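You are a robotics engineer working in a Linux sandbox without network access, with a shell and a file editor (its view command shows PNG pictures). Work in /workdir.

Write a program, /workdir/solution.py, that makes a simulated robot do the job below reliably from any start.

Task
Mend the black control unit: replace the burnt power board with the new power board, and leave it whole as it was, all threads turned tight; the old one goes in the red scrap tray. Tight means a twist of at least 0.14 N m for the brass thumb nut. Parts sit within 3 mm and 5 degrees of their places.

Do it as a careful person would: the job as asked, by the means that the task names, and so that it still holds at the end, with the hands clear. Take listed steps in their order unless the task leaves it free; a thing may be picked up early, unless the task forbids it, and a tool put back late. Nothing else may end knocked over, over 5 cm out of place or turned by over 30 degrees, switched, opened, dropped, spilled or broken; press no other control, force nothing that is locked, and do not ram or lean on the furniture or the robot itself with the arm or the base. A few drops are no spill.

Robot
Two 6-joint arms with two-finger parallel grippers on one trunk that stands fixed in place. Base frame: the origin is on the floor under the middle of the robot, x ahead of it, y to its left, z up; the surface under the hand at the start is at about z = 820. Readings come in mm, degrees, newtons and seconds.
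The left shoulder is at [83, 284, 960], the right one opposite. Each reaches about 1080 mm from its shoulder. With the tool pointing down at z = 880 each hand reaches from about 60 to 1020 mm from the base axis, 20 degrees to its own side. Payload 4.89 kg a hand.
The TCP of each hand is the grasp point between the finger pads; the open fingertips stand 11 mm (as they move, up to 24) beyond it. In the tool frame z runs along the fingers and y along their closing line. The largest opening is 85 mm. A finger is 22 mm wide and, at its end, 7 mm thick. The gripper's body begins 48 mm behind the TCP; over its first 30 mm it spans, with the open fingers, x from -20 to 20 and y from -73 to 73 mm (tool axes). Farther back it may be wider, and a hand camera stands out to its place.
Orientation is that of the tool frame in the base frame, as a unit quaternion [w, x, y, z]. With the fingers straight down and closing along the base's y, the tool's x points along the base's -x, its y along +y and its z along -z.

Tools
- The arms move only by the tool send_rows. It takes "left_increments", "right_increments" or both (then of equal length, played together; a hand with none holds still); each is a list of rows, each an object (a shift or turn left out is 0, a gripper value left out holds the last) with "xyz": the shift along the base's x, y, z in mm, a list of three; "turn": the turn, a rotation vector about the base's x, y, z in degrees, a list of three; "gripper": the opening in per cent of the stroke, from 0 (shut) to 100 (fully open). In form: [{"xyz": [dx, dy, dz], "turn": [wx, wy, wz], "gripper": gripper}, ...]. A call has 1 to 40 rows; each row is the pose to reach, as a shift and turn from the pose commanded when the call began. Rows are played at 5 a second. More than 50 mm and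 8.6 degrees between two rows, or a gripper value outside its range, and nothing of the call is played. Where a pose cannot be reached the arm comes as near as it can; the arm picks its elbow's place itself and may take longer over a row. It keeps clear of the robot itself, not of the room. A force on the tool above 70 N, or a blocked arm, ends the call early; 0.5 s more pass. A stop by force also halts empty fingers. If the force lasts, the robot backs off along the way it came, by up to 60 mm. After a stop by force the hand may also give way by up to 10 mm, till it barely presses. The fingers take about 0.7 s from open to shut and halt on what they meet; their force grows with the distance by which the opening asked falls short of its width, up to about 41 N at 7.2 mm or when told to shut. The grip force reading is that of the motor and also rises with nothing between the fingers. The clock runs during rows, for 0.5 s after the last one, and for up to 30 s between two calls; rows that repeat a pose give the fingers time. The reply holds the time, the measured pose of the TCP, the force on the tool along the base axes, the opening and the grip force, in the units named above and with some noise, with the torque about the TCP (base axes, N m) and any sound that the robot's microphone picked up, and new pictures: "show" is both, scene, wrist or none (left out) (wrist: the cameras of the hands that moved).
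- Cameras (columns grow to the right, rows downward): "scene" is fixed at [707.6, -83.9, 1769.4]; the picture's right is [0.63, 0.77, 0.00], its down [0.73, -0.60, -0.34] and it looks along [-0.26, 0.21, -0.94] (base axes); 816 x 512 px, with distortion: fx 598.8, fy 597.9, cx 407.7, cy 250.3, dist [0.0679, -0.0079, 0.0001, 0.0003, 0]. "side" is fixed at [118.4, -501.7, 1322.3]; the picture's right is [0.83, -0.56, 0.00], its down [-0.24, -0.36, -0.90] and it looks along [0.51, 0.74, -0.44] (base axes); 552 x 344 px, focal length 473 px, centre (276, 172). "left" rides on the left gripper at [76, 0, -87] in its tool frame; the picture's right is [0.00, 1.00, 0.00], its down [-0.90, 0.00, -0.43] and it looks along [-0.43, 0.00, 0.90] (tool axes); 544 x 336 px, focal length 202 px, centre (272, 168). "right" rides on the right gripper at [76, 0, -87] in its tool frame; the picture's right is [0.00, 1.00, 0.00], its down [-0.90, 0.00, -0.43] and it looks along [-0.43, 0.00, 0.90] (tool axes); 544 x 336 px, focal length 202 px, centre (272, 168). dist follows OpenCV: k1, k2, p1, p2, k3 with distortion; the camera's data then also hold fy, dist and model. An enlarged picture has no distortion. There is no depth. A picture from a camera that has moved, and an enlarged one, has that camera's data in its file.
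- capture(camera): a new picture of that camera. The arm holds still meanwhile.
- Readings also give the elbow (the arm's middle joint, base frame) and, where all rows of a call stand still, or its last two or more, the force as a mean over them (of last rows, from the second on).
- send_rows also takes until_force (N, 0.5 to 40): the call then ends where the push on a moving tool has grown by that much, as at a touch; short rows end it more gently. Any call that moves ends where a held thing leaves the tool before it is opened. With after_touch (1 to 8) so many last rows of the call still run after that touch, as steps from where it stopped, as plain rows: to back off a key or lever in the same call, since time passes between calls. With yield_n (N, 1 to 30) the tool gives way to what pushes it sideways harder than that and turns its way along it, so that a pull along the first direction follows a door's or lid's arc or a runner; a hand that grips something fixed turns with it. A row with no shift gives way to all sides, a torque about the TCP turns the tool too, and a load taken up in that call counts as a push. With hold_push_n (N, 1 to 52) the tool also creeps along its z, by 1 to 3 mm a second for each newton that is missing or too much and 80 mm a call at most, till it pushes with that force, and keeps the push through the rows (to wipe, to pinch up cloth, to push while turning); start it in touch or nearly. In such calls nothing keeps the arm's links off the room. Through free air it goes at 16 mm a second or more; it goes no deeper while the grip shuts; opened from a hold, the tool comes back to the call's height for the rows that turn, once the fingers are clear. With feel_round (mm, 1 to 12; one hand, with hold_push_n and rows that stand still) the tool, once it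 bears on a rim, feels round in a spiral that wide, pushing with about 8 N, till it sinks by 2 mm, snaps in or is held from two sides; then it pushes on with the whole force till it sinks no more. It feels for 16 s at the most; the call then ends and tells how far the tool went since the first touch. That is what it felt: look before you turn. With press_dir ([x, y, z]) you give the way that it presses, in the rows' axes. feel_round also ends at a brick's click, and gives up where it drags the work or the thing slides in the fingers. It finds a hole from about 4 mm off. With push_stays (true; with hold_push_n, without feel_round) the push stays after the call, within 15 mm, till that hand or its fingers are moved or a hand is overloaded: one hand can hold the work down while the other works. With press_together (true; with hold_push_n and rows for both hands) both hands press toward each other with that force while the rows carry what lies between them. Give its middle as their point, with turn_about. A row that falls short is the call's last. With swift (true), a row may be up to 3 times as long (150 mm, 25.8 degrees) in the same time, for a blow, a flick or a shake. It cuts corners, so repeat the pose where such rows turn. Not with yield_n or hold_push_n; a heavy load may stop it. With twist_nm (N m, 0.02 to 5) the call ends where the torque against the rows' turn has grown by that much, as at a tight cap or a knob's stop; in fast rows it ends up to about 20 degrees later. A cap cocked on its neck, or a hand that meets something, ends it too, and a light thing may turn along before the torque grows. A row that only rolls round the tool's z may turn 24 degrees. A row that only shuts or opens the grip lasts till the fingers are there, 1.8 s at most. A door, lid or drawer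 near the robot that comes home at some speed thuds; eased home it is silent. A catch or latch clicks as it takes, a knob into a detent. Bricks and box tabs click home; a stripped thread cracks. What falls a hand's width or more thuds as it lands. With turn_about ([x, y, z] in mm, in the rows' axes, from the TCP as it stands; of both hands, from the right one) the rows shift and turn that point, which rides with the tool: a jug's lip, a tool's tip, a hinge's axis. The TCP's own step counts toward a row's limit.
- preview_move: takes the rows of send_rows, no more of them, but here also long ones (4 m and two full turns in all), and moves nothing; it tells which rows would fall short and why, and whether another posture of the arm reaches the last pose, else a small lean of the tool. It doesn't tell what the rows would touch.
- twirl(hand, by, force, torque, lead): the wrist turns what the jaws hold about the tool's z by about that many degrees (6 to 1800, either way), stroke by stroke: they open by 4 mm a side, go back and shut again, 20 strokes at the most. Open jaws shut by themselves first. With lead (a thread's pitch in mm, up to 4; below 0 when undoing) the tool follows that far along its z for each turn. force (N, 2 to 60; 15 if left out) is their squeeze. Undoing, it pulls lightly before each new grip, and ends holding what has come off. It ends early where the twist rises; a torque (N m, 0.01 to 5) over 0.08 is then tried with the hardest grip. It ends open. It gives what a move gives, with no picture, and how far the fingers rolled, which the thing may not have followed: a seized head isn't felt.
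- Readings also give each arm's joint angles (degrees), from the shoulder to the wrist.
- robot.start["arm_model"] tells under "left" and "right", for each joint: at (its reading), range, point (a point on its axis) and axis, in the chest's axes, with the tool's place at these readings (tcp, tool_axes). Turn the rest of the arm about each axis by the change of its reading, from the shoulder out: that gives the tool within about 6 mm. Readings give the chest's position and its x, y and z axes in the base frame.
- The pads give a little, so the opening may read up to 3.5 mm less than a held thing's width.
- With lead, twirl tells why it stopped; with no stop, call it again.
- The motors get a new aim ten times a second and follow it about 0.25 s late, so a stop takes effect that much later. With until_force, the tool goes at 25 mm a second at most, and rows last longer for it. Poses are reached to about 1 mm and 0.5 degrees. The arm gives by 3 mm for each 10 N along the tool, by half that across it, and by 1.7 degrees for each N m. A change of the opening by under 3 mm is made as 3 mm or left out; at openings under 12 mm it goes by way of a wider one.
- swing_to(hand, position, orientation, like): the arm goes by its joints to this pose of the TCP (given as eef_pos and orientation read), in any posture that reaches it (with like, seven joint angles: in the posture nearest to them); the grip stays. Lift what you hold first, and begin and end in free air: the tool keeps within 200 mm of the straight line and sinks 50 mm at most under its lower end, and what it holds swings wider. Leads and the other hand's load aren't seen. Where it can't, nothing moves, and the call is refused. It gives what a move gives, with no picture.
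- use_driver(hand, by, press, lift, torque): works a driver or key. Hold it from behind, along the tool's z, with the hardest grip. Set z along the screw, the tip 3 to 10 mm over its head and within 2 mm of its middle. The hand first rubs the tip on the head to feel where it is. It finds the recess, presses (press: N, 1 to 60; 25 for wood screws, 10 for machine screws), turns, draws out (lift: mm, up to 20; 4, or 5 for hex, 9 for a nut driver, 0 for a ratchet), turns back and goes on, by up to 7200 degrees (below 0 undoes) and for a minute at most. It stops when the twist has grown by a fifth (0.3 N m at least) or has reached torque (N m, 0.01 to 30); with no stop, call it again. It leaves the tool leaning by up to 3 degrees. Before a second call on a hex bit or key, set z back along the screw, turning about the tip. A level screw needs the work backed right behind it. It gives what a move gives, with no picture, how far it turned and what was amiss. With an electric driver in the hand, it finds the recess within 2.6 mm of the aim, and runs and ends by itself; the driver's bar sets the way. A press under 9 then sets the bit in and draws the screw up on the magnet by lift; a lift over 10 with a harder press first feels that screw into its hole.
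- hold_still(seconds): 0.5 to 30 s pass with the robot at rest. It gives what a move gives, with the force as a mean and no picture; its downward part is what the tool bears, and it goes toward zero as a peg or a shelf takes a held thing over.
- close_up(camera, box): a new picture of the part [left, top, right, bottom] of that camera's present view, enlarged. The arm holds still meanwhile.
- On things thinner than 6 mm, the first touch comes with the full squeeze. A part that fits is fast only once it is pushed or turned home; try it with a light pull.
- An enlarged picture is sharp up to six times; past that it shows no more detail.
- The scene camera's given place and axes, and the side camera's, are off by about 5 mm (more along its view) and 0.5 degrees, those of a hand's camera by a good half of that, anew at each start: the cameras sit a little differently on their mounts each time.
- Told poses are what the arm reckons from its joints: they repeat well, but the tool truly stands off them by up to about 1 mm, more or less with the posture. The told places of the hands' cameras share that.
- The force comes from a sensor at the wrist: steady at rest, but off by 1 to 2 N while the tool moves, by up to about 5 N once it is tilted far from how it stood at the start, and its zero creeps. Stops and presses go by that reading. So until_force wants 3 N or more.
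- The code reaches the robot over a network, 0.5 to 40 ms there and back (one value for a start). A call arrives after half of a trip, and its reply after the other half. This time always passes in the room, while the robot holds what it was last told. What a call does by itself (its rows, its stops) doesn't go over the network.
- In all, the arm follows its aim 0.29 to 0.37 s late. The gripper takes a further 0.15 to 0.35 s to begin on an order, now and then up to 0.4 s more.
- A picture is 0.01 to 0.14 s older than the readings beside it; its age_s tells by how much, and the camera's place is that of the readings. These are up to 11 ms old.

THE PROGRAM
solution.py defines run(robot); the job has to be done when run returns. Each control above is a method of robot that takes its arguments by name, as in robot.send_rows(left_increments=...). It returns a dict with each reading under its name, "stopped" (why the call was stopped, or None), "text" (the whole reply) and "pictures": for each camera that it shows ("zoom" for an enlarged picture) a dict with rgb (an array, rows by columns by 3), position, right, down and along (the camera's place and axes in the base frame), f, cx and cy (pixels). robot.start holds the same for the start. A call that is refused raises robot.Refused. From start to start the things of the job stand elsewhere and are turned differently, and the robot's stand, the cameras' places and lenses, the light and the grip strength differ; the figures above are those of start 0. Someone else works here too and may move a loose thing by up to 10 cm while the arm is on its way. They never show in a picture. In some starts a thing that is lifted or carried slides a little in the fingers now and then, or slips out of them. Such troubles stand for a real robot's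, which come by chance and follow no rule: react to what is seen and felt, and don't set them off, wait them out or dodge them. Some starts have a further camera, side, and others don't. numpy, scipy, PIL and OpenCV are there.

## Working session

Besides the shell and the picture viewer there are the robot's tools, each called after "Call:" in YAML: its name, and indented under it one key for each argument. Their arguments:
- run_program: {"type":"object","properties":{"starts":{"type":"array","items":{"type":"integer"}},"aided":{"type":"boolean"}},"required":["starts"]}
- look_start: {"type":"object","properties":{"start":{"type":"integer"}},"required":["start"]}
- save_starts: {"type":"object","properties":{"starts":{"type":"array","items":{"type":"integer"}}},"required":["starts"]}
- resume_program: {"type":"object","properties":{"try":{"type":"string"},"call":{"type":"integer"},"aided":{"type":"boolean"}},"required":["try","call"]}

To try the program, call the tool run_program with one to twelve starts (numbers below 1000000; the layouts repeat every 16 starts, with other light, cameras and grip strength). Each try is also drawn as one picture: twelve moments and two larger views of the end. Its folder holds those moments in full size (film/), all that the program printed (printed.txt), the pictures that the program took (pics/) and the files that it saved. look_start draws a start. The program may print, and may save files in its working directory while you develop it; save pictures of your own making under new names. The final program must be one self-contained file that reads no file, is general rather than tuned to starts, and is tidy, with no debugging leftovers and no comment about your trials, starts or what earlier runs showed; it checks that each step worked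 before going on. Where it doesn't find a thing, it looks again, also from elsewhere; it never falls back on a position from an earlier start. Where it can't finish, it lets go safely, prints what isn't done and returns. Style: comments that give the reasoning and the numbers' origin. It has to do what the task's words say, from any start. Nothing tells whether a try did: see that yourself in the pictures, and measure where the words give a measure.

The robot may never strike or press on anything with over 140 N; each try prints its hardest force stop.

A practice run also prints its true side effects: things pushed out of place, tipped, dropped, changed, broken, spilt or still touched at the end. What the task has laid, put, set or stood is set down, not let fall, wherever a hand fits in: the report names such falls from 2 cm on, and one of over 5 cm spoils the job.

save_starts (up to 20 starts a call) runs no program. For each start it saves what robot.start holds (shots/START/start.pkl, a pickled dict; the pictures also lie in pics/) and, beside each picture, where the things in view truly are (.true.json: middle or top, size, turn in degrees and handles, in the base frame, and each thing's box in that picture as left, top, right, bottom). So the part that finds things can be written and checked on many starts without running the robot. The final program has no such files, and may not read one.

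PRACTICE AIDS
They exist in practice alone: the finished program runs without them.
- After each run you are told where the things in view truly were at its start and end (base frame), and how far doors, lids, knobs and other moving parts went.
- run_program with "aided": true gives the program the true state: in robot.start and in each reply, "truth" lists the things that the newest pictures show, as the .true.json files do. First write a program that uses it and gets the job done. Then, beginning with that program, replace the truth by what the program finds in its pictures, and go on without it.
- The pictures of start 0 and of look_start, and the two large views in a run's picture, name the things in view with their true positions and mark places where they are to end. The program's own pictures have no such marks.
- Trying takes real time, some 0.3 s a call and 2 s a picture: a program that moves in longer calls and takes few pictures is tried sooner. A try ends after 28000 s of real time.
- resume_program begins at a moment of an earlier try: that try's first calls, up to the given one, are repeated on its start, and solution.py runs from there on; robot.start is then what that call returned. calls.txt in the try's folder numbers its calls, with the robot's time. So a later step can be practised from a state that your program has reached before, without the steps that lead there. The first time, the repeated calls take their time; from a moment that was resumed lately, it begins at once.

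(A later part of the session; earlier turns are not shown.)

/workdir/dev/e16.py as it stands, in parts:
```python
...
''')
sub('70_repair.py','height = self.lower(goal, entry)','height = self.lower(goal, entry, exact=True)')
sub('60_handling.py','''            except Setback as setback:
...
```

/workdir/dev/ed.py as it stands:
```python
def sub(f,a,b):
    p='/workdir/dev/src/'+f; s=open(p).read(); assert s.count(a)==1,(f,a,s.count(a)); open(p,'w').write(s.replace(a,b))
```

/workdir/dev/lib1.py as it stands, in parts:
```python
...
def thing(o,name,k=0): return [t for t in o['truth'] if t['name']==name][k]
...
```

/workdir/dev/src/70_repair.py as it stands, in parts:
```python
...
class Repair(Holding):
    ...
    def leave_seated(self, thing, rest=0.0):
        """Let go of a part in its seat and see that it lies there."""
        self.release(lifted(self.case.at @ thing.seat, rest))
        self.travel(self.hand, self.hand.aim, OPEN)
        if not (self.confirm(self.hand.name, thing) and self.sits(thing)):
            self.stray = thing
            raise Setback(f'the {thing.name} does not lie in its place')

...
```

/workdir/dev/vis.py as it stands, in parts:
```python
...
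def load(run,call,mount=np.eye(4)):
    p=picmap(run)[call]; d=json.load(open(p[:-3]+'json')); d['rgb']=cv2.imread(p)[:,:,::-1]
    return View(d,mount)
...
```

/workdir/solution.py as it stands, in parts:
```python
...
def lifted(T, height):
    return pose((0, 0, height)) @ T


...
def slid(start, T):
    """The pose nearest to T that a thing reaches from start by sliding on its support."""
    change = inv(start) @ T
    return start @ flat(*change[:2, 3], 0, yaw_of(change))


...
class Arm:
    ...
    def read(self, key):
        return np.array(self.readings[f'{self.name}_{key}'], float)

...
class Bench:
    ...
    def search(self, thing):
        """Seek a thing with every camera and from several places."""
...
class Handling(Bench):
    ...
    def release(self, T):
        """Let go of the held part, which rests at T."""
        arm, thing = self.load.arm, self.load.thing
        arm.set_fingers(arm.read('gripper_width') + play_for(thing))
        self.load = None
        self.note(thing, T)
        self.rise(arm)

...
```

```bash
cd /workdir/dev; cat src/40_arm.py src/50_eyes.py
```

```text
# ----------------------------------------------------------------------------
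# Moving.
# ----------------------------------------------------------------------------

TABLE = 820.0                       # the stated height of the table
TRANSIT = 112.0                     # TCP over it at which a held part clears the unit's nuts by 15 mm
DOWN = pose(turn=(0, 180, 0))       # fingers straight down, the camera toward -x
OPEN = 85.0                         # largest opening
FINGERTIP = 24.0                    # how far nearly shut fingers reach beyond the TCP
REACH = 885.0                       # of an upright hand from its arm's base, by the links below
WRIST_TURN = 166.0                  # the wrist's last joint ends at 175 degrees either way


class Setback(Exception):
    """A step has not worked; the message says why."""


class Arm:
    """One arm with its hand and camera. Poses are those of the tool."""

    def __init__(self, robot, name, readings):
        self.robot, self.name, self.readings = robot, name, readings
        self.side = 1 if name == 'right' else -1
        self.base = np.add(robot.start['chest position'], robot.start['arm_model'][name]['point'][0])
        # High in front of its own shoulder, an arm is out of the other's way and of the cameras'.
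        self.home = self.upright(self.base + (340, 0, 210))
        self.aim = self.tool        # the commanded pose, from which rows count
        self.lens = inv(self.tool) @ View(robot.start['pictures'][name]).told
        self.mount = np.eye(4)
        self.calibrated = False
        self.zero = 0.0             # the upward force that the open hand read last
        self.emptied = None         # where the fingers were when something last left them

    def read(self, key):
        return np.array(self.readings[f'{self.name}_{key}'], float)

    @property
    def tool(self):
        w, x, y, z = self.read('orientation')
        return pose(self.read('eef_pos'), Rotation.from_quat([x, y, z, w]).as_rotvec(degrees=True))

    def bearing(self, point):
        """Direction of the plane that the arm bends in, which passes 134 mm outside its wrist."""
        x, y = point[:2] - self.base[:2]
        return np.degrees(np.arctan2(y, x) - self.side * np.arcsin(134 / max(np.hypot(x, y), 135)))

    def split(self, T):
        """A pose as x, y, z, lean about x and y, and the wrist's turn from its middle."""
        axis = np.cross(-UP, T[:3, 2])
        lean = axis / (norm(axis) + 1e-12) * (180 - tilt_of(T))
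        yaw = yaw_of(pose(turn=-lean) @ T @ DOWN)
        return np.r_[T[:3, 3], lean[:2], wrap(yaw - self.bearing(T[:3, 3]))]

    def join(self, values):
        point, lean, turn = values[:3], values[3:5], values[5]
        return pose(point, (*lean, 0)) @ flat(0, 0, 0, turn + self.bearing(point)) @ DOWN

    def upright(self, point, turn=0.0):
        return self.join(np.r_[point, 0, 0, turn])

    def links(self, T):
        """The ends of the links from the upper arm's middle to the palm, or None if T is out of reach.

        The lengths are those of arm_model; 8 mm of the full stretch are kept in hand. The upper
        arm runs 138 mm inside the forearm; each wrist joint's housing stands out behind it.
        """
        along = T[:3, 2]
        third = T[:3, 3] - 242 * along
        inward = heading(self.bearing(third) + 90 * self.side)
        link = self.side * np.cross(along, inward)
        link /= norm(link)
        second = third - 100 * link
        first = second - 134 * inward
        line = first - self.base
        length = norm(line)
        if not 200 < length < 425 + 392 - 8 or abs(self.split(T)[5]) > WRIST_TURN + 2:
            return None
        part = (length ** 2 + 425 ** 2 - 392 ** 2) / (2 * length)
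        over = self.side * np.cross(line, inward) * np.sqrt(425 ** 2 - part ** 2)
        elbow = self.base + (line * part + over) / length
        return np.array([((self.base + elbow) / 2 + 138 * inward, elbow + 138 * inward), (elbow, first),
                         (first - 20 * inward, second), (second - 20 * link, third),
                         (third - 20 * along, T[:3, 3] - 90 * along)])

    def reaches(self, *poses):
        return all(self.links(T) is not None for T in poses)

    def balls(self, T, opening):
        """Links, fingers, camera and the box behind the hand as balls: x, y, z, radius.

        The links' radii take in the distance at which the robot stops one arm short of the other.
        Even when the fingers are shut, their knuckles stand out by over 60 mm.
        """
        links = np.c_[self.links(T), np.tile([97, 45, 45, 45, 43], (2, 1)).T[..., None]]
        finger = [(4 + opening / 2, 8, 12), (10 + opening / 2, -15, 15), (12 + opening / 2, -45, 21),
                  (34 + opening / 4, -45, 12), (50 + opening / 12, -68, 12)]
        hand = [(0, side * y, z, radius) for side in (-1, 1) for y, z, radius in finger]
        hand = np.array(hand + [(76, 0, -97, 32), (-35, 0, -115, 30)], float)
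        hand[:, :3] = apply(T, hand[:, :3])
        return np.r_[np.linspace(links[:, 0], links[:, 1], 12).reshape(-1, 4), hand]

    def path(self, start, end, step=45.0, roll=22.0):
        """Poses on the straight way to end that keep the wrist within its range."""
        a, b = self.split(start), self.split(end)
        spin = b[5] + self.bearing(b[:3]) - a[5] - self.bearing(a[:3])
        count = max(1, norm(b[:3] - a[:3]) / step, abs(spin) / roll + norm(b[3:5] - a[3:5]) / 8)
        return [self.join(values) for values in np.linspace(a, b, int(np.ceil(count)) + 1)[1:]]

    def play(self, steps, **options):
        """Send poses, each with an opening in mm or None, as one call; returns its reply.

        Only a call with options may end early without that being a setback.
        """
        rows = []
        for T, opening in steps:
            rows.append({'xyz': (T - self.aim)[:3, 3].tolist(),
                         'turn': turn_of(T @ inv(self.aim)).tolist()})
            if opening is not None:
                rows[-1]['gripper'] = 100 * opening / OPEN
        reply = self.robot.send_rows(**{f'{self.name}_increments': rows}, **options)
        self.readings.update(reply)
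        self.aim = self.tool if reply['stopped'] or 'hold_push_n' in options else steps[-1][0]
        if 'held thing' in (reply['stopped'] or ''):
            self.emptied = self.tool
        elif reply['stopped'] and not options:
            raise Setback(f'the {self.name} arm was stopped ({reply["stopped"]})')
        return reply

    def move(self, T, opening=None, step=45.0):
        """A move through free air; the last pose is repeated so that the arm has come to rest."""
        for _ in range(3):
            # swift only lets the wrist roll at its usual speed while the hand travels.
            steps = [(P, opening) for P in self.path(self.aim, T, step) + [T]]
            reply = self.play(steps[:40], swift=True)
            distance, angle = apart(self.tool, T)
            if reply['stopped'] and 'held thing' not in reply['stopped']:
                break
            if distance < 2.5 and angle < 1.5:
                return
            self.aim = self.tool
        raise Setback(f'the {self.name} arm did not get where it was sent ({reply["stopped"]})')

    def settle(self, T):
        """Aim anew until the tool stands within 0.4 mm and degrees of the upright line through T.

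        About half of a miss is lasting; the rest comes by chance with each move.
        """
        for _ in range(6):
            if norm((self.tool - T)[:2, 3]) < 0.4 and apart(self.tool, T)[1] < 0.4:
                break
            self.aim = self.join((self.split(self.aim) + self.split(self.tool)) / 2)
            self.move(T)

    def feel(self, T, gently, force=4.0):
        """Move to T until something is touched, the last gently mm at 10 mm/s; tells if so.

        A stop takes a third of a second, in which the push grows by 3 N for each mm.
        """
        share = min(1.0, gently / (apart(self.aim, T)[0] + 1e-9))
        near = self.join(share * self.split(self.aim) + (1 - share) * self.split(T))
        poses = self.path(self.aim, near, 5, 8) + self.path(near, T, 2, 8)
        return bool(self.play([(P, None) for P in poses + [T]], until_force=force)['stopped'])

    def set_fingers(self, opening):
        self.play([(self.aim, opening), (self.aim, None)])


def hover(T):
    """The pose over T at which a hand may travel."""
    return lifted(T, max(0.0, TABLE + TRANSIT - T[2, 3]))


def is_low(arm):
    return arm.aim[2, 3] < TABLE + TRANSIT - 3


def gap(a, b):
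    """The free space between two sets of balls."""
    return np.min(norm(a[:, None, :3] - b[:, :3], axis=-1) - a[:, None, 3] - b[:, 3])


# ----------------------------------------------------------------------------
# Keeping track of the things on the bench.
# ----------------------------------------------------------------------------

CELL = 3.0              # of the chart of bare table
LEVEL_SLACK = (5, 5, 0.2, 0.05, 0.05, 5)    # a part that lies flat on a known support
ROUGH_SLACK = (5, 5, 4, 0.5, 0.5, 5)        # the same, with the stated errors of a camera's pose
FREE_SLACK = (5, 5, 6, 5, 5, 5)             # one that may lie on anything
HELD_SLACK = (2, 1.5, 4, 1, 3, 1)           # the pads let a part slide and tip only in their plane


@dataclass(eq=False)
class Thing:
    name: str
    shape: Shape
    seat: np.ndarray = None     # its place in the case
    mounted: bool = False       # whether it sits there
    at: np.ndarray = None       # its pose where it last rested
    berth: np.ndarray = None    # a place on the table that is kept free for it


class Bench:
    """The robot, the things of the job and the ways to find them."""

    def __init__(self, robot):
        self.robot = robot
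        readings = dict(robot.start)
        self.arms = {name: Arm(robot, name, readings) for name in ('right', 'left')}
        self.hand, self.helper = self.arms.values()     # the one that works, the one that holds
        self.fixed_cameras = [name for name in ('scene', 'side') if name in robot.start['pictures']]
        self.case = Thing('control unit', UNIT)
        self.tray = Thing('scrap tray', TRAY)
        self.new = Thing('new power board', POWER, POWER_SEAT)
        self.burnt = Thing('burnt power board', BURNT, POWER_SEAT, True)
        self.logic = Thing('logic board', LOGIC, LOGIC_SEAT, True)
        self.lid = Thing('lid', LID, LID_SEAT, True)
        self.nuts = [Thing(f'{which} thumb nut', NUT, seat, True)
                     for which, seat in zip(('first', 'second'), NUT_SEATS)]
        self.things = [self.case, self.tray, self.new, self.burnt, self.logic, self.lid, *self.nuts]
        self.grid = level_grid((700, -120), 630, TABLE, CELL)
        self.bare = np.zeros(self.grid.shape[:2], bool)     # table with at most those things on it
        self.specks = np.zeros_like(self.bare)              # where small things of other jobs may lie

    def note(self, thing, T):
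        """Record a thing's pose; the parts in the case go with it."""
        thing.at = T
        for part in self.things:
            if thing is self.case and part.mounted:
                part.at = T @ part.seat

    def rise(self, arm):
        if is_low(arm):
            arm.move(hover(arm.aim), step=25)

    def rest(self, arm):
        if apart(arm.aim, arm.home)[0] > 10:
            self.rise(arm)
            arm.move(arm.home)

    def travel(self, arm, T, opening=None, step=45.0):
        """Bring a hand over T, above all things, with the other arm out of the way."""
        self.rest(self.helper if arm is self.hand else self.hand)
        self.rise(arm)
        arm.move(hover(T), opening, step)

    def view(self, camera, shape=None, T=None):
        """A new picture of all that a camera sees, or of a part at T: None if that is out of view."""
        frame = View(self.robot.start['pictures'][camera])
        if camera in self.arms:
            arm = self.arms[camera]
            frame.told, frame.mount = arm.tool @ arm.lens, arm.mount
        size = np.array(frame.rgb.shape[1::-1])
        low, high = np.zeros(2), size
        if shape:
            x, y = np.add(shape.half, 12)
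            corners = list(itertools.product((-x, x), (-y, y), (shape.face, shape.height)))
            uv = frame.project(apply(T, corners))[0]
            middle = (uv.min(axis=0) + uv.max(axis=0)) / 2
            if not frame.holds(middle):
                return None
            half = np.maximum(uv.max(axis=0) - middle, size / 12)    # sharp up to six times
            low, high = np.maximum(middle - half, 0), np.minimum(middle + half, size)
        reply = self.robot.close_up(camera=camera, box=[int(edge) for edge in (*low, *high)])
        return View(reply['pictures']['zoom'], frame.mount)

    def is_twin(self, view, thing, T):
        """Whether what a picture shows at T is the other nut, or the other power board."""
        for pair in (self.nuts, (self.new, self.burnt)):
            poses = [T] + [other.at for other in pair if other is not thing and other.at is not None]
            if thing in pair and len(poses) > 1:
                uv, pixel = view.project([apply(P, UP * thing.shape.face) for P in poses])
                return norm(uv[1] - uv[0]) * pixel[0] < 1.5 * thing.shape.half[1]
        return False

    def confirm(self, camera, thing, guess=None, sure=0.5):
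        """Look closely for a thing at a guess, or where it was; if it is there, note its pose.

        Fingers and tall parts may hide up to half of its edges. The case and the tray stand flat;
        a part that does not fit well as it was guessed may lie aslant, and a nut any way up.
        """
        guess = thing.at if guess is None else guess
        view = self.view(camera, thing.shape, guess)
        if view is None:
            return False
        level = LEVEL_SLACK if camera in self.arms and self.arms[camera].calibrated else ROUGH_SLACK
        tries = [(level, sure)] if thing.shape.tall else [(level, sure + 0.1), (FREE_SLACK, sure)]
        if thing.shape is NUT:
            tries = tries[:1] if tilt_of(guess) < TUMBLED else []
        for slack, least in tries:
            T, score = fit([view], thing.shape, guess, slack, 6)
            if slack is FREE_SLACK and score < 0.7 and tilt_of(inv(guess) @ T) > 4:     # it may slant yet more
                T, score = max((T, score), fit([view], thing.shape, T, slack, 6), key=lambda found: found[1])
            if thing.shape in (POWER, BURNT):
                other, other_score = fit([view], thing.shape, T @ HALF_TURN, slack, 3)
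                if other_score > score + 0.05:
                    T, score = other, other_score
            if score > least:
                self.note(thing, slid(guess, T) if slack is level else T)
                return True
        T = fit_outline([view], guess) if thing.shape is NUT else None
        if T is None or self.is_twin(view, thing, T):
            return False
        self.note(thing, T)
        return True

    def sight(self, camera, thing, radius):
        """Seek a thing in a camera's whole view, within radius of where it was."""
        view = self.view(camera)
        middle, heights = (700, 0), [TABLE]
        if thing.at is not None:
            middle = thing.at[:2, 3]
            if not thing.shape.tall:    # a fallen part may lie on another, in the case or on top of it
                heights += [TABLE + 25, TABLE + 50]
        guesses = sum((seek(view, thing.shape, middle, radius, z) for z in heights), [])
        guesses.sort(key=lambda guess: -guess[0])
        for guess in [T for _, T in guesses if not self.is_twin(view, thing, T)][:4]:
            # Only the lid's label tells from afar which way round a thing lies;
            # the others are taken to have turned by less than a quarter.
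            if thing.at is not None and thing.shape not in (LID, UNIT, NUT) and apart(guess, thing.at)[1] > 90:
                guess = guess @ HALF_TURN
            if self.confirm(camera, thing, guess):
                return True
        return False

    def lookout(self, place, turn, height=210, arms=None):
        """An arm and its pose high over a place, or as near to that as one reaches."""
        point = np.r_[place[:2], TABLE + height]
        for back, arm in itertools.product(range(0, 900, 10), arms or self.arms.values()):
            way = (arm.base + (400, 0, 0) - point) * (1, 1, 0)
            T = arm.upright(point + back * way / norm(way), turn)
            if arm.reaches(T):
                return arm, T
        raise Setback('no camera gets over the place')

    def overlook(self, thing):
        """A lookout on a thing; where the hand stops short, its camera is turned to the far side."""
        arm, T = self.lookout(thing.at[:, 3], 0, 160)
        if norm((T - thing.at)[:2, 3]) > 25:
            return self.lookout(thing.at[:, 3], 160)
        return arm, T

    def circle(self, place, turns, height):
        """Bring a hand's camera to one side of a place after another; yields the camera."""
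        for turn in turns:
            arm, T = self.lookout(place, turn, height)
            self.travel(arm, T, OPEN)
            yield arm.name

    def search(self, thing):
        """Seek a thing with every camera and from several places."""
        places = [(550, -200), (800, -150), (750, 100), (450, 50)]
        if thing.at is not None:
            places.insert(0, thing.at[:2, 3])
        for place in places:
            if any(self.sight(camera, thing, 500) for camera in self.fixed_cameras):
                return
            if any(self.sight(camera, thing, 400) for camera in self.circle(place, (0, 110, -110), 210)):
                return
            for arm in self.arms.values():
                self.rest(arm)
        raise Setback(f'the {thing.name} is nowhere to be seen')

    def find(self, thing, vantage=None):
        """Make sure of a thing's pose from close by; vantage gives the arm and its pose for that.

        Things may have been moved or have fallen, so this ends only when the thing is seen
        where the hand was sent for it, if need be from another side than the hidden one.
        """
        for _ in range(5):
            arm, T = vantage() if vantage else self.overlook(thing)
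            self.travel(arm, T, OPEN)
            expected = thing.at
            seen = self.confirm(arm.name, thing) or self.sight(arm.name, thing, 130)
            if not seen and not any(self.confirm(camera, thing)
                                    for camera in self.circle(expected[:, 3], (-120, 0, 120), 150)):
                self.search(thing)
                continue
            distance, angle = apart(expected, thing.at)
            if thing.shape is NUT:      # its turn about its axis does not show, and its lean only roughly
                angle = tilt_of(inv(expected) @ thing.at) / 2
            if distance < 12 and angle < 12:
                if not seen:
                    self.travel(arm, T, OPEN)
                return
        raise Setback(f'the {thing.name} cannot be seen clearly')

    def locate(self, thing):
        """Find a part that has fallen. Its height follows from lines of sight from several sides."""
        self.find(thing)
        across, ends, views = [], [], []
        for camera in self.circle(thing.at[:, 3], (0, 120, -120, -60, 60, 165), 150):
            if self.confirm(camera, thing):
                views.append(self.view(camera, thing.shape, thing.at))
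                top = apply(thing.at, UP * thing.shape.face)
                way = top - views[-1].told[:3, 3]
                across.append(np.eye(3) - np.outer(way, way) / (way @ way))
                ends.append(across[-1] @ top)
                self.bare |= bare_table(self.view(camera), self.grid) & ~self.specks
            if len(views) == 3:
                break
        T = pose(np.linalg.solve(sum(across), sum(ends)) - top) @ thing.at if len(views) > 1 else None
        if T is not None and thing.shape is NUT:
            T = fit_outline(views, T)
        if T is None:
            raise Setback(f'it is not clear how the {thing.name} lies')
        if thing.shape is NUT and tilt_of(T) < TUMBLED and T[2, 3] < TABLE - 2:
            T = flat(*T[:2, 3], TABLE) @ tipped(180)    # on its head, its body is 4 mm lower than upright
        elif tilt_of(T) * thing.shape.half[0] < np.degrees(1.2):    # so small a slant is within the fit's error
            T = flat(*T[:2, 3], TABLE if T[2, 3] < TABLE + 3 else T[2, 3], yaw_of(T))
        self.note(thing, T)

    def survey(self):
        """Find the things of the job and chart the bare table round the unit."""
        self.rest(self.helper)
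        for thing in (self.case, self.new, self.tray):
            self.search(thing)
            self.bare |= self.footprint(thing, 10)
        self.find(self.case)
        self.chart()

    def chart(self):
        """Table is bare where any view shows it so, for the others may be hidden there.

        But the cameras' errors shift a thing such as a fuse by its own width from view
        to view, so whatever is smaller than 40 mm square counts wherever it was seen.
        """
        views = []
        # The second place is on the working hand's side, where it reaches most of the table.
        for aside, turn in ((0, -120), (0, 0), (0, 120), (-200, 120), (-200, 0), (-200, -120)):
            self.travel(*self.lookout(self.case.at[:2, 3] + (0, aside), turn, arms=[self.hand]), OPEN)
            views.append(self.view(self.hand.name))
        for view in (*views, self.view('scene')):
            bare = bare_table(view, self.grid)
            self.bare |= bare
            self.specks |= islands(bare, (40 / CELL) ** 2)
        self.bare = self.bare & ~self.specks | self.footprint(self.case, 10)    # 10 mm take in its shadow

    def calibrate(self):
        """Find how the working hand's camera really sits.

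        Only its true mount makes the unit stand at one place from all sides and heights.
        """
        hand, case = self.hand, self.case
        self.find(case, lambda: self.lookout(case.at[:, 3], -120, arms=[hand]))
        views = []
        for height, turn in ((210, -120), (210, 0), (210, 120), (TRANSIT, 120), (TRANSIT, 0), (TRANSIT, -120)):
            self.travel(*self.lookout(case.at[:, 3], turn, height, [hand]))
            views.append(self.view(hand.name, UNIT, case.at))
        views = [view for view in views if view]
        T, score = fit(views, UNIT, case.at, LEVEL_SLACK, 8, calibrate=True)
        if score < 0.6:
            raise Setback('the hand camera could not be calibrated')
        hand.mount, hand.calibrated = views[0].mount, True
        self.note(case, slid(case.at, T))

    def footprint(self, thing, margin=0, T=None):
        """The points of the chart that a thing covers."""
        local = apply(inv(levelled(thing.at if T is None else T)), self.grid)[..., :2]
        return np.all(abs(local) < np.add(thing.shape.half, thing.shape.margin) + margin, axis=-1)

    def at_points(self, chart, points):
        cells = np.rint((points[..., 1::-1] - self.grid[0, 0, 1::-1]) / CELL).astype(int)
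        return chart[tuple(np.moveaxis(np.clip(cells, 0, len(chart) - 1), -1, 0))]

    def spots(self, thing, arms, reach=REACH, cost=0.0):
        """Poses on bare table for a thing that the arms reach, place by place from the unit outward."""
        free = self.bare.copy()
        for other in self.things:
            T = other.berth if other.mounted else other.at
            if other is not thing and T is not None:
                free &= ~self.footprint(other, T=T)
        x, y = np.add(thing.shape.half, thing.shape.margin)
        room = distance_transform_edt(free, CELL)
        if thing.shape is NUT:      # off its own end of the unit, so that its way does not cross the lid
            cost = cost + norm(self.grid - apply(self.case.at, 2 * thing.seat[:3, 3]), axis=-1)
        else:                       # a place well away from edges and clutter is worth a longer way
            cost = cost + norm(self.grid - self.case.at[:3, 3], axis=-1) - 1.5 * np.minimum(room, 90)
        for arm in arms:
            cost[norm(self.grid[..., :2] - arm.base[:2], axis=-1) > reach] = np.inf
        probes = [(*xy, 0) for xy in itertools.product(np.linspace(-x, x, 13), np.linspace(-y, y, 8))]
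        # The wider margin keeps a neighbour's edge from being taken for the thing's own.
        for margin in (20, 10, 5):
            left = np.where(room > y + margin, cost, np.inf)
            while np.isfinite(left.min()):
                point = self.grid[np.unravel_index(left.argmin(), left.shape)]
                left[norm(self.grid - point, axis=-1) < 14] = np.inf
                poses = [flat(*point, yaw) for yaw in range(0, 360, 15)]
                clear = self.at_points(room, np.array([apply(T, probes) for T in poses])).min(axis=1) > margin
                if clear.any():
                    yield list(itertools.compress(poses, clear))
```

```bash
cd /workdir/dev; cat src/60_handling.py src/65_holding.py
```

```text
# ----------------------------------------------------------------------------
# Picking up, carrying and putting down.
# ----------------------------------------------------------------------------

ATTEMPTS = 8            # at any one step
SAG = 8.0               # how far a part can slide down in the fingers and still be held


def grip_pose(shape, turn=0.0, lean=0.0):
    """The tool's pose in the frame of a part that it holds.

    It leans about the fingers' closing line, through the middle of their last 22 mm, and
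    rises by what their corners then dip; a positive lean brings the camera up.
    """
    height = shape.grip_z - 13 + 5 * abs(np.sin(np.radians(lean)))
    return flat(0, 0, height, turn) @ pose(turn=(0, lean, 0)) @ pose((0, 0, 13)) @ DOWN


def play_for(thing):
    """By how much the fingers stand wider than a thing; beside a nut, the lid's fins are in the way."""
    return 7.0 if thing.shape is NUT and thing.mounted else 11.5


@dataclass
class Plan:
    arm: Arm
    grip: np.ndarray
    goal: np.ndarray


@dataclass
class Load:
    """A thing in the fingers."""
    arm: Arm
    thing: Thing
    grip: np.ndarray            # the tool's pose in its frame
    seeming: np.ndarray = None  # the same as the hand's camera showed it


class Handling(Bench):

    def __init__(self, robot):
        super().__init__(robot)
        self.load = None
        self.stray = None       # a part that got away and has yet to be seen to
        self.missed = []        # poses at which a grip or a hold did not come about

    def finger_room(self, thing, T):
        """How far the open fingers at T stay from other things that stand higher than their tips."""
        inside = (thing.shape.grip_width + play_for(thing)) / 2
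        tips = apply(T, list(itertools.product((-11, -5, 0, 5, 11), (-inside - 8, -inside, inside, inside + 8),
                                               [FINGERTIP])))
        room = np.inf
        for other in self.things:
            if other is not thing and other.at is not None:
                local = apply(inv(other.at), tips)
                for half, at, top in other.shape.blocks or [(other.shape.half, (0, 0), other.shape.height)]:
                    distance = norm(np.maximum(abs(local[:, :2] - at) - half, 0), axis=1)
                    room = np.min(distance, where=local[:, 2] < top, initial=room)
        return room

    def nut_room(self, nut, poses):
        """How well the fingers at each of the poses get round a nut, up to 6 for the best.

        Where the table is not known to be bare, there may be something that is not of the job.
        """
        depth = distance_transform_edt(self.bare, CELL) - distance_transform_edt(~self.bare, CELL)
        merits = []
        for T in poses:
            charted = self.at_points(depth, apply(T, [(0, -20, FINGERTIP), (0, 20, FINGERTIP)])).min()
            misses = sum(apart(T, P)[0] < 12 and abs(T[:3, 1] @ P[:3, 1]) > 0.9 for P in self.missed)
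            merits.append(min(self.finger_room(nut, T), 4) + np.clip(charted / 4, -2, 2) - 5 * misses)
        return np.array(merits)

    def grips(self, thing, start, lean):
        """The ways to take a thing that lies at start."""
        if thing.shape is not NUT:
            return [grip_pose(thing.shape, turn, lean) for turn in (0, 180)]
        # A nut that has fallen may stand right beside something; the pads still cover it 6 mm off centre.
        turns, asides = np.mgrid[0:360:15, -6:7:6].reshape(2, -1)
        level, faults = start, abs(asides) / 6
        if tilt_of(start) > TUMBLED:    # it is taken lower, and best along or across its axis
            level, faults = lifted(support(start)[0], -4), faults + abs(np.sin(np.radians(2 * turns)))
        poses = [level @ grip_pose(NUT, turn, lean) @ pose((aside, 0, 0)) for turn, aside in zip(turns, asides)]
        merits = self.nut_room(thing, poses) - faults
        return [inv(start) @ T for T in itertools.compress(poses, merits > merits.max() - 0.5)]

    def route(self, arm, start, grips, goals):
        """Of the grips and goals that an arm reaches, the pair with the least rolling, or None."""
        options = []
        now = arm.split(arm.aim)[5]
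        for grip, goal in itertools.product(grips, goals):
            first, last = arm.split(start @ grip)[5], arm.split(goal @ grip)[5]
            cost = abs(first - now) + abs(last - first) + 10 * max(0, abs(last) - 150, abs(first) - 150)
            options.append((cost, Plan(arm, grip, goal)))
        for _, plan in sorted(options, key=lambda option: option[0])[:30]:
            if arm.reaches(plan.goal @ plan.grip, hover(plan.goal @ plan.grip)):
                return plan
        return None

    def plan(self, thing, start, goals, exact=False):
        """How to bring a thing from start to one of the goals, or None.

        Exact work is done upright by the calibrated hand. Otherwise a far place is reached
        by the other arm or by leaning: up to 25 degrees with the camera low, beyond which
        it would no longer clear the unit, and up to 30 between the studs.
        """
        leans = [0] if exact else [0, 12, -12, 20, -20, 25, -25, 30]
        if not exact and (thing is self.case or norm((start - self.case.at)[:2, 3]) > 60):
            leans.append(40)
        for lean, arm in itertools.product(leans, [self.hand] if exact else self.arms.values()):
            grips = [grip for grip in self.grips(thing, start, lean)
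                     if arm.reaches(start @ grip, hover(start @ grip))]
            plan = self.route(arm, start, grips, goals)
            if plan:
                return plan
        return None

    def seats(self, thing):
        """The poses in which a part may sit in the case."""
        turns = range(0, 360, 15) if thing.shape is NUT else [0]
        return [self.case.at @ thing.seat @ flat(0, 0, 0, turn) for turn in turns]

    def parking(self, thing, then=None, exact=True):
        """A plan that takes a thing to bare table, from where it can go on: to then, or to its seat."""
        load = self.load
        if then is None and thing.shape not in (NUT, UNIT):
            then = self.seats(thing)
        if exact:
            spots = self.spots(thing, [self.hand, load.arm] if load else [self.hand])
        else:       # to be handed over; a lean of 25 degrees adds 100 mm of reach
            spots = self.spots(thing, self.arms.values(), REACH + 100)
        now = load.arm.aim @ inv(load.grip) if load else thing.at
        lie = tipped(support(now)[1]) if thing.shape is NUT and tilt_of(now) > TUMBLED else np.eye(4)
        for goals in spots:
            goals = [goal @ lie for goal in goals if then is None or self.plan(thing, goal, then, exact)]
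            plan = self.route(load.arm, now, [load.grip], goals) if load else self.plan(thing, now, goals)
            if plan:
                return plan
        raise Setback(f'there is no bare place within reach for the {thing.name}')

    def righting(self, nut):
        """A plan that tips a tumbled nut toward upright, or else takes it to where that can be done.

        Taken across its body, 4 mm from the fingers' end, it can be tipped by 65 degrees: from
        a lean of 25 with the camera low to one of 40 the other way. It rocks on to its next rest.
        """
        angle = support(nut.at)[1]
        tip = min(angle, 65)
        grip = (pose((0, 0, NUT_MIDDLE), (0, 25 / 65 * tip - angle, 0))
                @ flat(0, 0, FINGERTIP - 4, 180) @ DOWN)

        def clear(arm, T):
            if not arm.reaches(T, hover(T)):
                return False
            balls = arm.balls(T, 32)
            beyond = abs(apply(inv(self.case.at), balls[:, :3])) - (*CASE_BLOCKS[0][0], UNIT.height)
            return np.all(norm(np.maximum(beyond, 0), axis=1) > balls[:, 3])

        T = nut.at @ grip
        arms = [arm for arm in self.arms.values() if clear(arm, T) and self.nut_room(nut, [T])[0] > 3.5]
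        for spot in itertools.islice(self.spots(nut, [self.hand]), 150):
            for arm in arms:
                goals = [goal @ tipped(angle - tip) for goal in spot]
                plan = self.route(arm, nut.at, [grip], [goal for goal in goals if clear(arm, goal @ grip)])
                if plan:
                    return plan
            if not arms:
                goals = [goal @ tipped(angle) for goal in spot]
                plan = self.plan(nut, nut.at, [goal for goal in goals if clear(self.hand, goal @ grip)])
                if plan:
                    return plan
        raise Setback(f'there is no place where the {nut.name} can be stood up')

    def straddle(self, arm, thing, T):
        """Lower the open fingers round a thing that has just been found."""
        # Lengthwise, only the logic board is ever taken; its grip is 26 mm long.
        crosswise = abs((inv(thing.at) @ T)[1, 1]) > 0.5 or thing.shape is NUT
        # From here the fingertips are still over the thing's top.
        above = lifted(T, 22) if tilt_of(thing.at) > TUMBLED else pose(18 * thing.at[:3, 2]) @ T
        arm.move(hover(above), (thing.shape.grip_width if crosswise else 26) + play_for(thing))
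        arm.zero = arm.read('force')[2]
        blocked = arm.aim[2, 3] > above[2, 3] + 3 and arm.feel(above, 0)
        if not blocked and arm.feel(T, 8):
            arm.move(lifted(arm.tool, 1.5))
        # Fingers that were stopped by a board's face or a neighbour may still be deep enough.
        if apart(arm.tool, T)[0] > thing.shape.height + FINGERTIP - thing.shape.grip_z - 5:
            self.missed.append(T)
            raise Setback(f'something was in the way of the fingers at the {thing.name}')

    def grasp(self, arm, thing, grip):
        """Take hold of a thing that has just been found."""
        self.straddle(arm, thing, thing.at @ grip)
        load = self.clasp(arm, thing, thing.at)
        if load.seeming is not None and self.slide(load.grip, load.seeming) > 4.5:
            load.grip = load.seeming    # it did not lie as it seemed to

    def clasp(self, arm, thing, T):
        """Shut the fingers on a thing at T, which they centre, and note how it looks in them."""
        arm.set_fingers(0)
        arm.emptied = None
        grip = inv(T) @ arm.tool
        self.load = Load(arm, thing, grip @ pose((0, apply(inv(grip), UP * thing.shape.height / 2)[1], 0)))
        self.check_hold()
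        self.load.seeming = self.seeming_grip(self.load.grip)
        return self.load

    def check_hold(self):
        """Every part's grip is 17 to 26 mm wide; the reading may be 3.5 mm under that."""
        arm, thing, grip = self.load.arm, self.load.thing, self.load.grip
        if not 12 < arm.read('gripper_width') < 30:
            self.load, self.stray = None, thing
            T = (arm.tool if arm.emptied is None else arm.emptied) @ inv(grip)
            if norm((T - thing.at)[:2, 3]) > 15:
                self.note(thing, flat(*T[:2, 3], TABLE, yaw_of(T)))
            raise Setback(f'the {thing.name} is not in the fingers')

    def draw(self, height=6.0):
        """Raise the held part a little; tells if it has come free, and else lowers it again.

        Even at full stretch, the arm pulls with over 1 N for each mm that it is held back.
        A board that lies aslant is tipped up to 6 degrees further, which frees it if it is wedged.
        """
        arm, thing, start = self.load.arm, self.load.thing, self.load.arm.aim
        middle, slant = thing.at[:3, 3], np.cross(UP, thing.at[:3, 2]) * (thing.shape is not NUT)
        slant *= 6 / max(norm(slant), 0.2)
        shares = [*np.arange(1.5, height, 1.5) / height, 1, 1, 1]
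        reply = arm.play([(pose(middle + UP * height * s, slant * s) @ pose(-middle) @ start, None)
                          for s in shares], until_force=25)
        if 'force' in (reply['stopped'] or '') or arm.zero - arm.read('force')[2] > thing.shape.pull:
            arm.move(start)
            return False
        thing.mounted = False
        self.check_hold()
        return True

    def lift(self):
        """Take the held part straight up, slowly while studs or pins still guide it."""
        arm, thing = self.load.arm, self.load.thing
        if not self.draw():
            thing.mounted = self.sits(thing, 6)     # then its thread or plug holds it
            self.load, self.stray = None, None if thing.mounted else thing
            raise Setback(f'the {thing.name} does not come free')
        arm.move(lifted(arm.aim, np.clip(TABLE + TRANSIT - arm.aim[2, 3], 0, 30)), step=6)
        self.check_hold()
        self.rise(arm)
        self.check_hold()

    def seeming_grip(self, guess):
        """The grip on the held part as the hand's camera shows it, or None."""
        arm, shape = self.load.arm, self.load.thing.shape
        view = self.view(arm.name, shape, arm.tool @ inv(guess))
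        tool = view.told @ inv(arm.lens)
        # The slack is given in the tool's axes.
        slack = np.r_[abs(guess[:3, :3]) @ HELD_SLACK[:3], abs(guess[:3, :3]) @ HELD_SLACK[3:]]
        fits = []
        for reach in (4, 10):
            fits.append(fit([view], shape, tool @ inv(guess), slack, reach))
            if fits[-1][1] > 0.55:
                break
        T, score = max(fits, key=lambda found: found[1])
        # The fingers hide up to a third of a part; against the black case, only the lid's label shows.
        return inv(T) @ tool if score > (0.3 if shape is LID else 0.5) else None

    def slide(self, before, now):
        """How far the held part shifts across the camera's line of sight from one grip to another."""
        top = (0, 0, self.load.thing.shape.face)
        shift = apply(inv(now), top) - apply(inv(before), top)
        sight = apply(inv(before), top) - self.load.arm.lens[:3, 3]
        return norm(np.cross(shift, sight)) / norm(sight)

    def carry(self, goal):
        """Bring the held part over goal, and follow it if it has slid in the fingers.

        This close, the camera is off by 1 to 2 mm, more than a part is known to from
        its pick. So only the change in the picture since then counts.
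        """
        load = self.load
        self.travel(load.arm, goal @ load.grip, step=30)
        self.check_hold()
        before, least = (load.grip, 3.0) if load.seeming is None else (load.seeming, 1.0)
        now = self.seeming_grip(before)
        if now is not None and (self.slide(before, now) > least or apart(before, now)[1] > 5):
            load.grip, load.seeming = now @ inv(before) @ load.grip, now

    def height_over(self, goal):
        return (self.load.arm.tool @ inv(self.load.grip) - goal)[2, 3]

    def lower(self, goal, entry, exact=False):
        """Lower the held part onto goal, slowly from entry mm over it; returns how high it stopped."""
        arm, T = self.load.arm, goal @ self.load.grip
        start = lifted(T, min(entry + 5, TABLE + TRANSIT - T[2, 3]))
        arm.move(hover(T))
        if arm.aim[2, 3] < start[2, 3] + 1 or not arm.feel(start, 0):
            if exact:
                arm.settle(start)
            arm.feel(lifted(T, -6), entry + 11)
        self.check_hold()
        return self.height_over(goal)

    def release(self, T):
        """Let go of the held part, which rests at T."""
        arm, thing = self.load.arm, self.load.thing
        arm.set_fingers(arm.read('gripper_width') + play_for(thing))
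        self.load = None
        self.note(thing, T)
        self.rise(arm)

    def set_down(self, goal):
        """Set the held part down on the table or in the tray, and see where it has come to rest."""
        arm, thing = self.load.arm, self.load.thing
        self.carry(goal)
        # A part that the camera could not follow may hang lower than is thought.
        if not -4 < self.lower(goal, 7) < SAG + 3 * (self.load.seeming is None):
            self.bare &= ~self.footprint(thing, T=goal)
            raise Setback(f'the {thing.name} did not come down on its place')
        self.release(goal)
        self.find(thing, lambda: (arm, arm.aim))

    def park(self):
        self.set_down(self.parking(self.load.thing).goal)

    def fetch(self, thing, planner):
        """Find a thing, plan its way and pick it up; returns its goal."""
        plans = []

        def vantage():
            if tilt_of(thing.at) > TUMBLED and thing is not self.stray:
                self.stray = thing
                raise Setback(f'the {thing.name} has tipped over')
            plans.append(planner())
            return plans[-1].arm, thing.at @ plans[-1].grip

        self.find(thing, vantage)
        self.grasp(plans[-1].arm, thing, plans[-1].grip)
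        self.lift()
        return plans[-1].goal

    def take(self, thing, goals, exact):
        """Pick a thing up so that it can be brought to one of the goals; returns that goal.

        If no single grip serves both places, it is first set down nearer.
        """
        for _ in range(4):
            goal = self.fetch(thing, lambda: self.plan(thing, thing.at, goals, exact)
                              or self.parking(thing, goals, exact))
            if any(goal is wanted for wanted in goals):
                return goal
            self.set_down(goal)
        raise Setback(f'the {thing.name} cannot be brought to its place')

    def sits(self, thing, within=3.0):
        """Whether a part was last seen in its seat or, a nut, on the start of its thread.

        A board or the lid may have dragged the case along, so it is mainly their height that tells.
        """
        if thing.seat is None:
            return False
        T = inv(self.case.at @ thing.seat) @ thing.at
        if thing.shape is NUT:
            return norm(T[:2, 3]) < within and T[2, 3] < NUT_REST + 4 and tilt_of(T) < TUMBLED
        return max(norm(T[:2, 3]) / 2, abs(T[2, 3]) + 1, norm(turn_of(T))) < within

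    def let_go(self, *arms):
        """Raise hands off whatever they touch; only a loose part stays in the fingers."""
        if self.load and self.load.thing.mounted:
            self.load = None
        for arm in filter(is_low, arms):
            if not (self.load and self.load.arm is arm):
                arm.set_fingers(min(arm.read('gripper_width') + 7, OPEN))
            self.rise(arm)

    def recover(self):
        """After a setback, bring every part to rest either in its seat or flat on the table."""
        self.let_go(*self.arms.values())
        thing = self.stray
        if thing and not self.load:
            thing.mounted = False
            self.locate(thing)
            for _ in range(5):
                if thing.shape is NUT and tilt_of(thing.at) > TUMBLED:
                    self.set_down(self.fetch(thing, lambda: self.righting(thing)))
                    self.locate(thing)
            thing.mounted = self.sits(thing)
            if not thing.mounted and (thing.at[2, 3] > TABLE + 1 or tilt_of(thing.at) > 0.5):
                self.fetch(thing, lambda: self.parking(thing))
        if self.load:
            self.park()
        self.stray = None

    def persist(self, step, *arguments):
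        """Do a step, and do it again from a tidy bench if it does not work."""
        for attempt in range(ATTEMPTS):
            try:
                if attempt:
                    self.recover()
                return step(*arguments)
            except (Setback, self.robot.Refused) as setback:
                if attempt == ATTEMPTS - 1:
                    raise
                print(f'Trying again: {setback}.')


# ----------------------------------------------------------------------------
# Holding the case down. It weighs 5 N and slides easily: the logic board's plug
# would lift it, and a nut would spin it from about 0.1 N m on.
# ----------------------------------------------------------------------------

ELBOW_ROOM = 8.0        # least gap between the two arms' balls
# Dips to be tried in turn: those that only the beaker would meet, the bowl too, and any.
CLUTTER = (range(25), range(25, 50), range(50, 100))


@dataclass
class Hold:
    arm: Arm
    at: np.ndarray
    opening: float
    balls: np.ndarray
    clutter: int        # how far the arm dips into the 100 mm that unknown things may stand up
    way: list = None    # poses that lead there from the arm's home


class Holding(Handling):

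    def holds(self, arm, poses, opening, case):
        """Those of the poses that an arm reaches while it stays above tray and parts (22 mm)."""
        poses = list(filter(arm.reaches, poses))
        balls = np.reshape([arm.balls(T, opening) for T in poses], (-1, len(arm.balls(arm.home, 0)), 4))
        height = balls[..., 2] - balls[..., 3] - TABLE
        beside = norm(balls[..., :2] - case[:2, 3], axis=-1) > 110
        room = self.at_points(distance_transform_edt(self.bare, CELL), balls)
        unknown = beside & (room < balls[..., 3])
        clutter = np.max(100 - height, axis=1, where=unknown, initial=0).astype(int).tolist()
        return [Hold(arm, T, opening, balls[i], clutter[i])
                for i, T in enumerate(poses) if height[i].min() > 27]

    def way_to(self, hold, waiting):
        """Poses that lead from an arm's home to its hold, past the other arm's balls, or None."""
        arm, T = hold.arm, hold.at
        near = lifted(T @ pose((0, 0, -70)), 25)
        behind = T[:3, 2] * (-1, -1, 0) / norm(T[:2, 2])
        aside = np.array([0, -arm.side, 0])
        # To pass under or round the other arm's wrist, the hand may have to come in from farther off.
        for shift in ([], [120 * behind], [240 * behind], [120 * aside], [240 * aside]):
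            way = [pose(xyz) @ near for xyz in shift] + [near, lifted(T, 10)]
            path = [P for ends in zip([arm.home] + way, way) for P in arm.path(*ends)]
            if all(arm.reaches(P) and gap(arm.balls(P, hold.opening), waiting) > ELBOW_ROOM
                   for P in reversed(path)):
                return way
        return None

    def best_hold(self, holds, busy, waiting):
        """The first of the holds that clear the clutter and the other arm best, or None.

        That arm's balls are those that it sweeps at work, and those while it waits for the hold.
        Holds much like one that was missed come last.
        """
        options = []
        for hold in holds:
            space, misses = gap(hold.balls, busy), sum(apart(hold.at, T)[1] < 35 for T in self.missed)
            if space > ELBOW_ROOM:
                options.append(((misses, round((hold.clutter - min(space, 25)) / 5)), hold))
        for _, hold in sorted(options, key=lambda option: option[0])[:20]:
            hold.way = self.way_to(hold, waiting)
            if hold.way:
                return hold
        return None

    def rim_hold(self, case):
        """The arm and grip that draw the logic board out, and the hold that goes with them, or None.

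        The other hand comes in along the case, leaning by 50 degrees, and rests a fingertip
        on either long rim: an opening of 74 mm puts the pads' middles over them.
        """
        for clutter, (arm, other), turn, end in itertools.product(
                CLUTTER, itertools.permutations(self.arms.values()), (180, 90, 270), (0, 180)):
            grip = grip_pose(LOGIC, end + turn)
            T = case @ LOGIC_SEAT @ grip
            rest = case @ flat(0, 0, 0, end) @ pose((-48, 0, RIM + 19), (0, -50, 0)) @ DOWN
            if arm.reaches(T, hover(T)):
                holds = self.holds(other, [rest, rest @ HALF_TURN], 74, case)
                balls = arm.balls(T, 18)
                hold = self.best_hold([hold for hold in holds if hold.clutter in clutter], balls, balls)
                if hold:
                    return arm, grip, hold
        return None

    def lid_hold(self, case, seat):
        """The range that the wrist can turn a nut through, and the hold that goes with it, or None.

        The shut fingers press on the flat of the lid between its fins and its edge, best
        far from the nut. Their lowest corner lies about 9 mm off the middle of their end.
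        """
        poses = []
        toward_nut = case if seat[0, 3] > 0 else case @ HALF_TURN
        for x, lean, swing, roll in itertools.product(
                (-48, -20, 5), (40, 50), sorted(range(-150, 151, 15), key=abs), (90, -90, 0, 180)):
            end = flat(x, np.copysign(26, -swing), LID_TOP + 9 * np.sin(np.radians(lean)), swing)
            poses.append(toward_nut @ end @ pose(turn=(0, -lean, 0)) @ flat(0, 0, FINGERTIP, roll) @ DOWN)
        holds = self.holds(self.helper, poses, 0, case)
        point = apply(case @ seat, (0, 0, NUT.grip_z))
        # Long strokes save time, but keeping out of the clutter comes first.
        for clutter, span in itertools.product(CLUTTER, (2 * WRIST_TURN, 220, 110)):
            for low in np.arange(-WRIST_TURN, WRIST_TURN - span + 1, 55):
                work = [self.hand.upright(point, turn) for turn in np.linspace(low, low + span, int(span / 15))]
                work += [hover(T) for T in work]
                if self.hand.reaches(*work):
                    busy = np.concatenate([self.hand.balls(T, 28) for T in work])
                    waiting = self.hand.balls(hover(self.hand.upright(point, low + span / 2)), 28)
                    hold = self.best_hold([hold for hold in holds if hold.clutter in clutter], busy, waiting)
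                    if hold:
                        return low, low + span, hold
        return None

    @contextmanager
    def holding(self, hold):
        """Keep the case pressed down with about 15 N."""
        arm, passed = hold.arm, []
        self.missed.append(hold.at)
        try:
            for T in hold.way[:-1]:
                passed.append(T)
                arm.move(T, hold.opening)
            passed.append(hold.way[-1])
            zero = arm.read('force')[2]
            if (arm.feel(hold.way[-1], 0, 6) or not arm.feel(lifted(hold.at, -8), 18)
                    or arm.tool[2, 3] > hold.at[2, 3] + 5):
                raise Setback('the second hand did not meet the case where it should')
            for _ in range(4):
                missing = 15 - (arm.read('force')[2] - zero)
                if missing > 2:     # the arm gives by about 0.3 mm a newton
                    arm.play([(lifted(arm.aim, -0.3 * missing * share), None) for share in (0.5, 1, 1)])
            self.missed.pop()
            yield
        finally:
            for T in reversed(passed):
                arm.move(T, step=5 if T is hold.way[-1] else 45)
            self.rest(arm)
```

```bash
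cd /workdir/dev; cp -r src src_v29; python - <<'E'
from ed import sub
sub('70_repair.py', '''        """Let go of a part in its seat and see that it lies there."""
        self.release(lifted(self.case.at @ thing.seat, rest))
''', '''        """Let go of a part in its seat, which may have been dragged a little, and see that it lies there."""
        held = self.hand.tool @ inv(self.load.grip)
        self.release(slid(lifted(self.case.at @ thing.seat, rest), held))
''')
E
sh build.sh final; cd ..; awk 'length>112{print FILENAME": "FNR": "length}' solution.py; python -m pyflakes solution.py 2>&1 | head; python - <<'E'
import ast,re
src=open('/workdir/solution.py').read()
t=ast.parse(src)
names=set()
for n in ast.walk(t):
    if isinstance(n,(ast.FunctionDef,ast.ClassDef)): names.add(n.name)
for n in t.body:
    if isinstance(n,ast.Assign):
        for x in n.targets:
            for y in ast.walk(x):
                if isinstance(y,ast.Name): names.add(y.id)
    if isinstance(n,(ast.Import,ast.ImportFrom)):
        for a in n.names: names.add(a.asname or a.name)
for nm in sorted(names):
    if len(re.findall(r'\b'+nm+r'\b',src))<2: print('unused',nm)
print([l for l in src.splitlines() if re.search(r'\b(open\(|pickle|truth|start \d|run \d|trial)',l)])
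E
grep -n "print(" solution.py
```

```text
1825 solution.py
python3.13: No module named pyflakes
[]
895:            self.bare |= self.footprint(thing, 10)
914:        self.bare = self.bare & ~self.specks | self.footprint(self.case, 10)    # 10 mm take in its shadow
934:    def footprint(self, thing, margin=0, T=None):
949:                free &= ~self.footprint(other, T=T)
1285:            self.bare &= ~self.footprint(thing, T=goal)
1371:                print(f'Trying again: {setback}.')
1821:        print(f'Stopped: {reason}. Not done:', '; '.join(step[0] for step in steps))
1825:        print(f'The hands could not be taken away: {reason}.')
```

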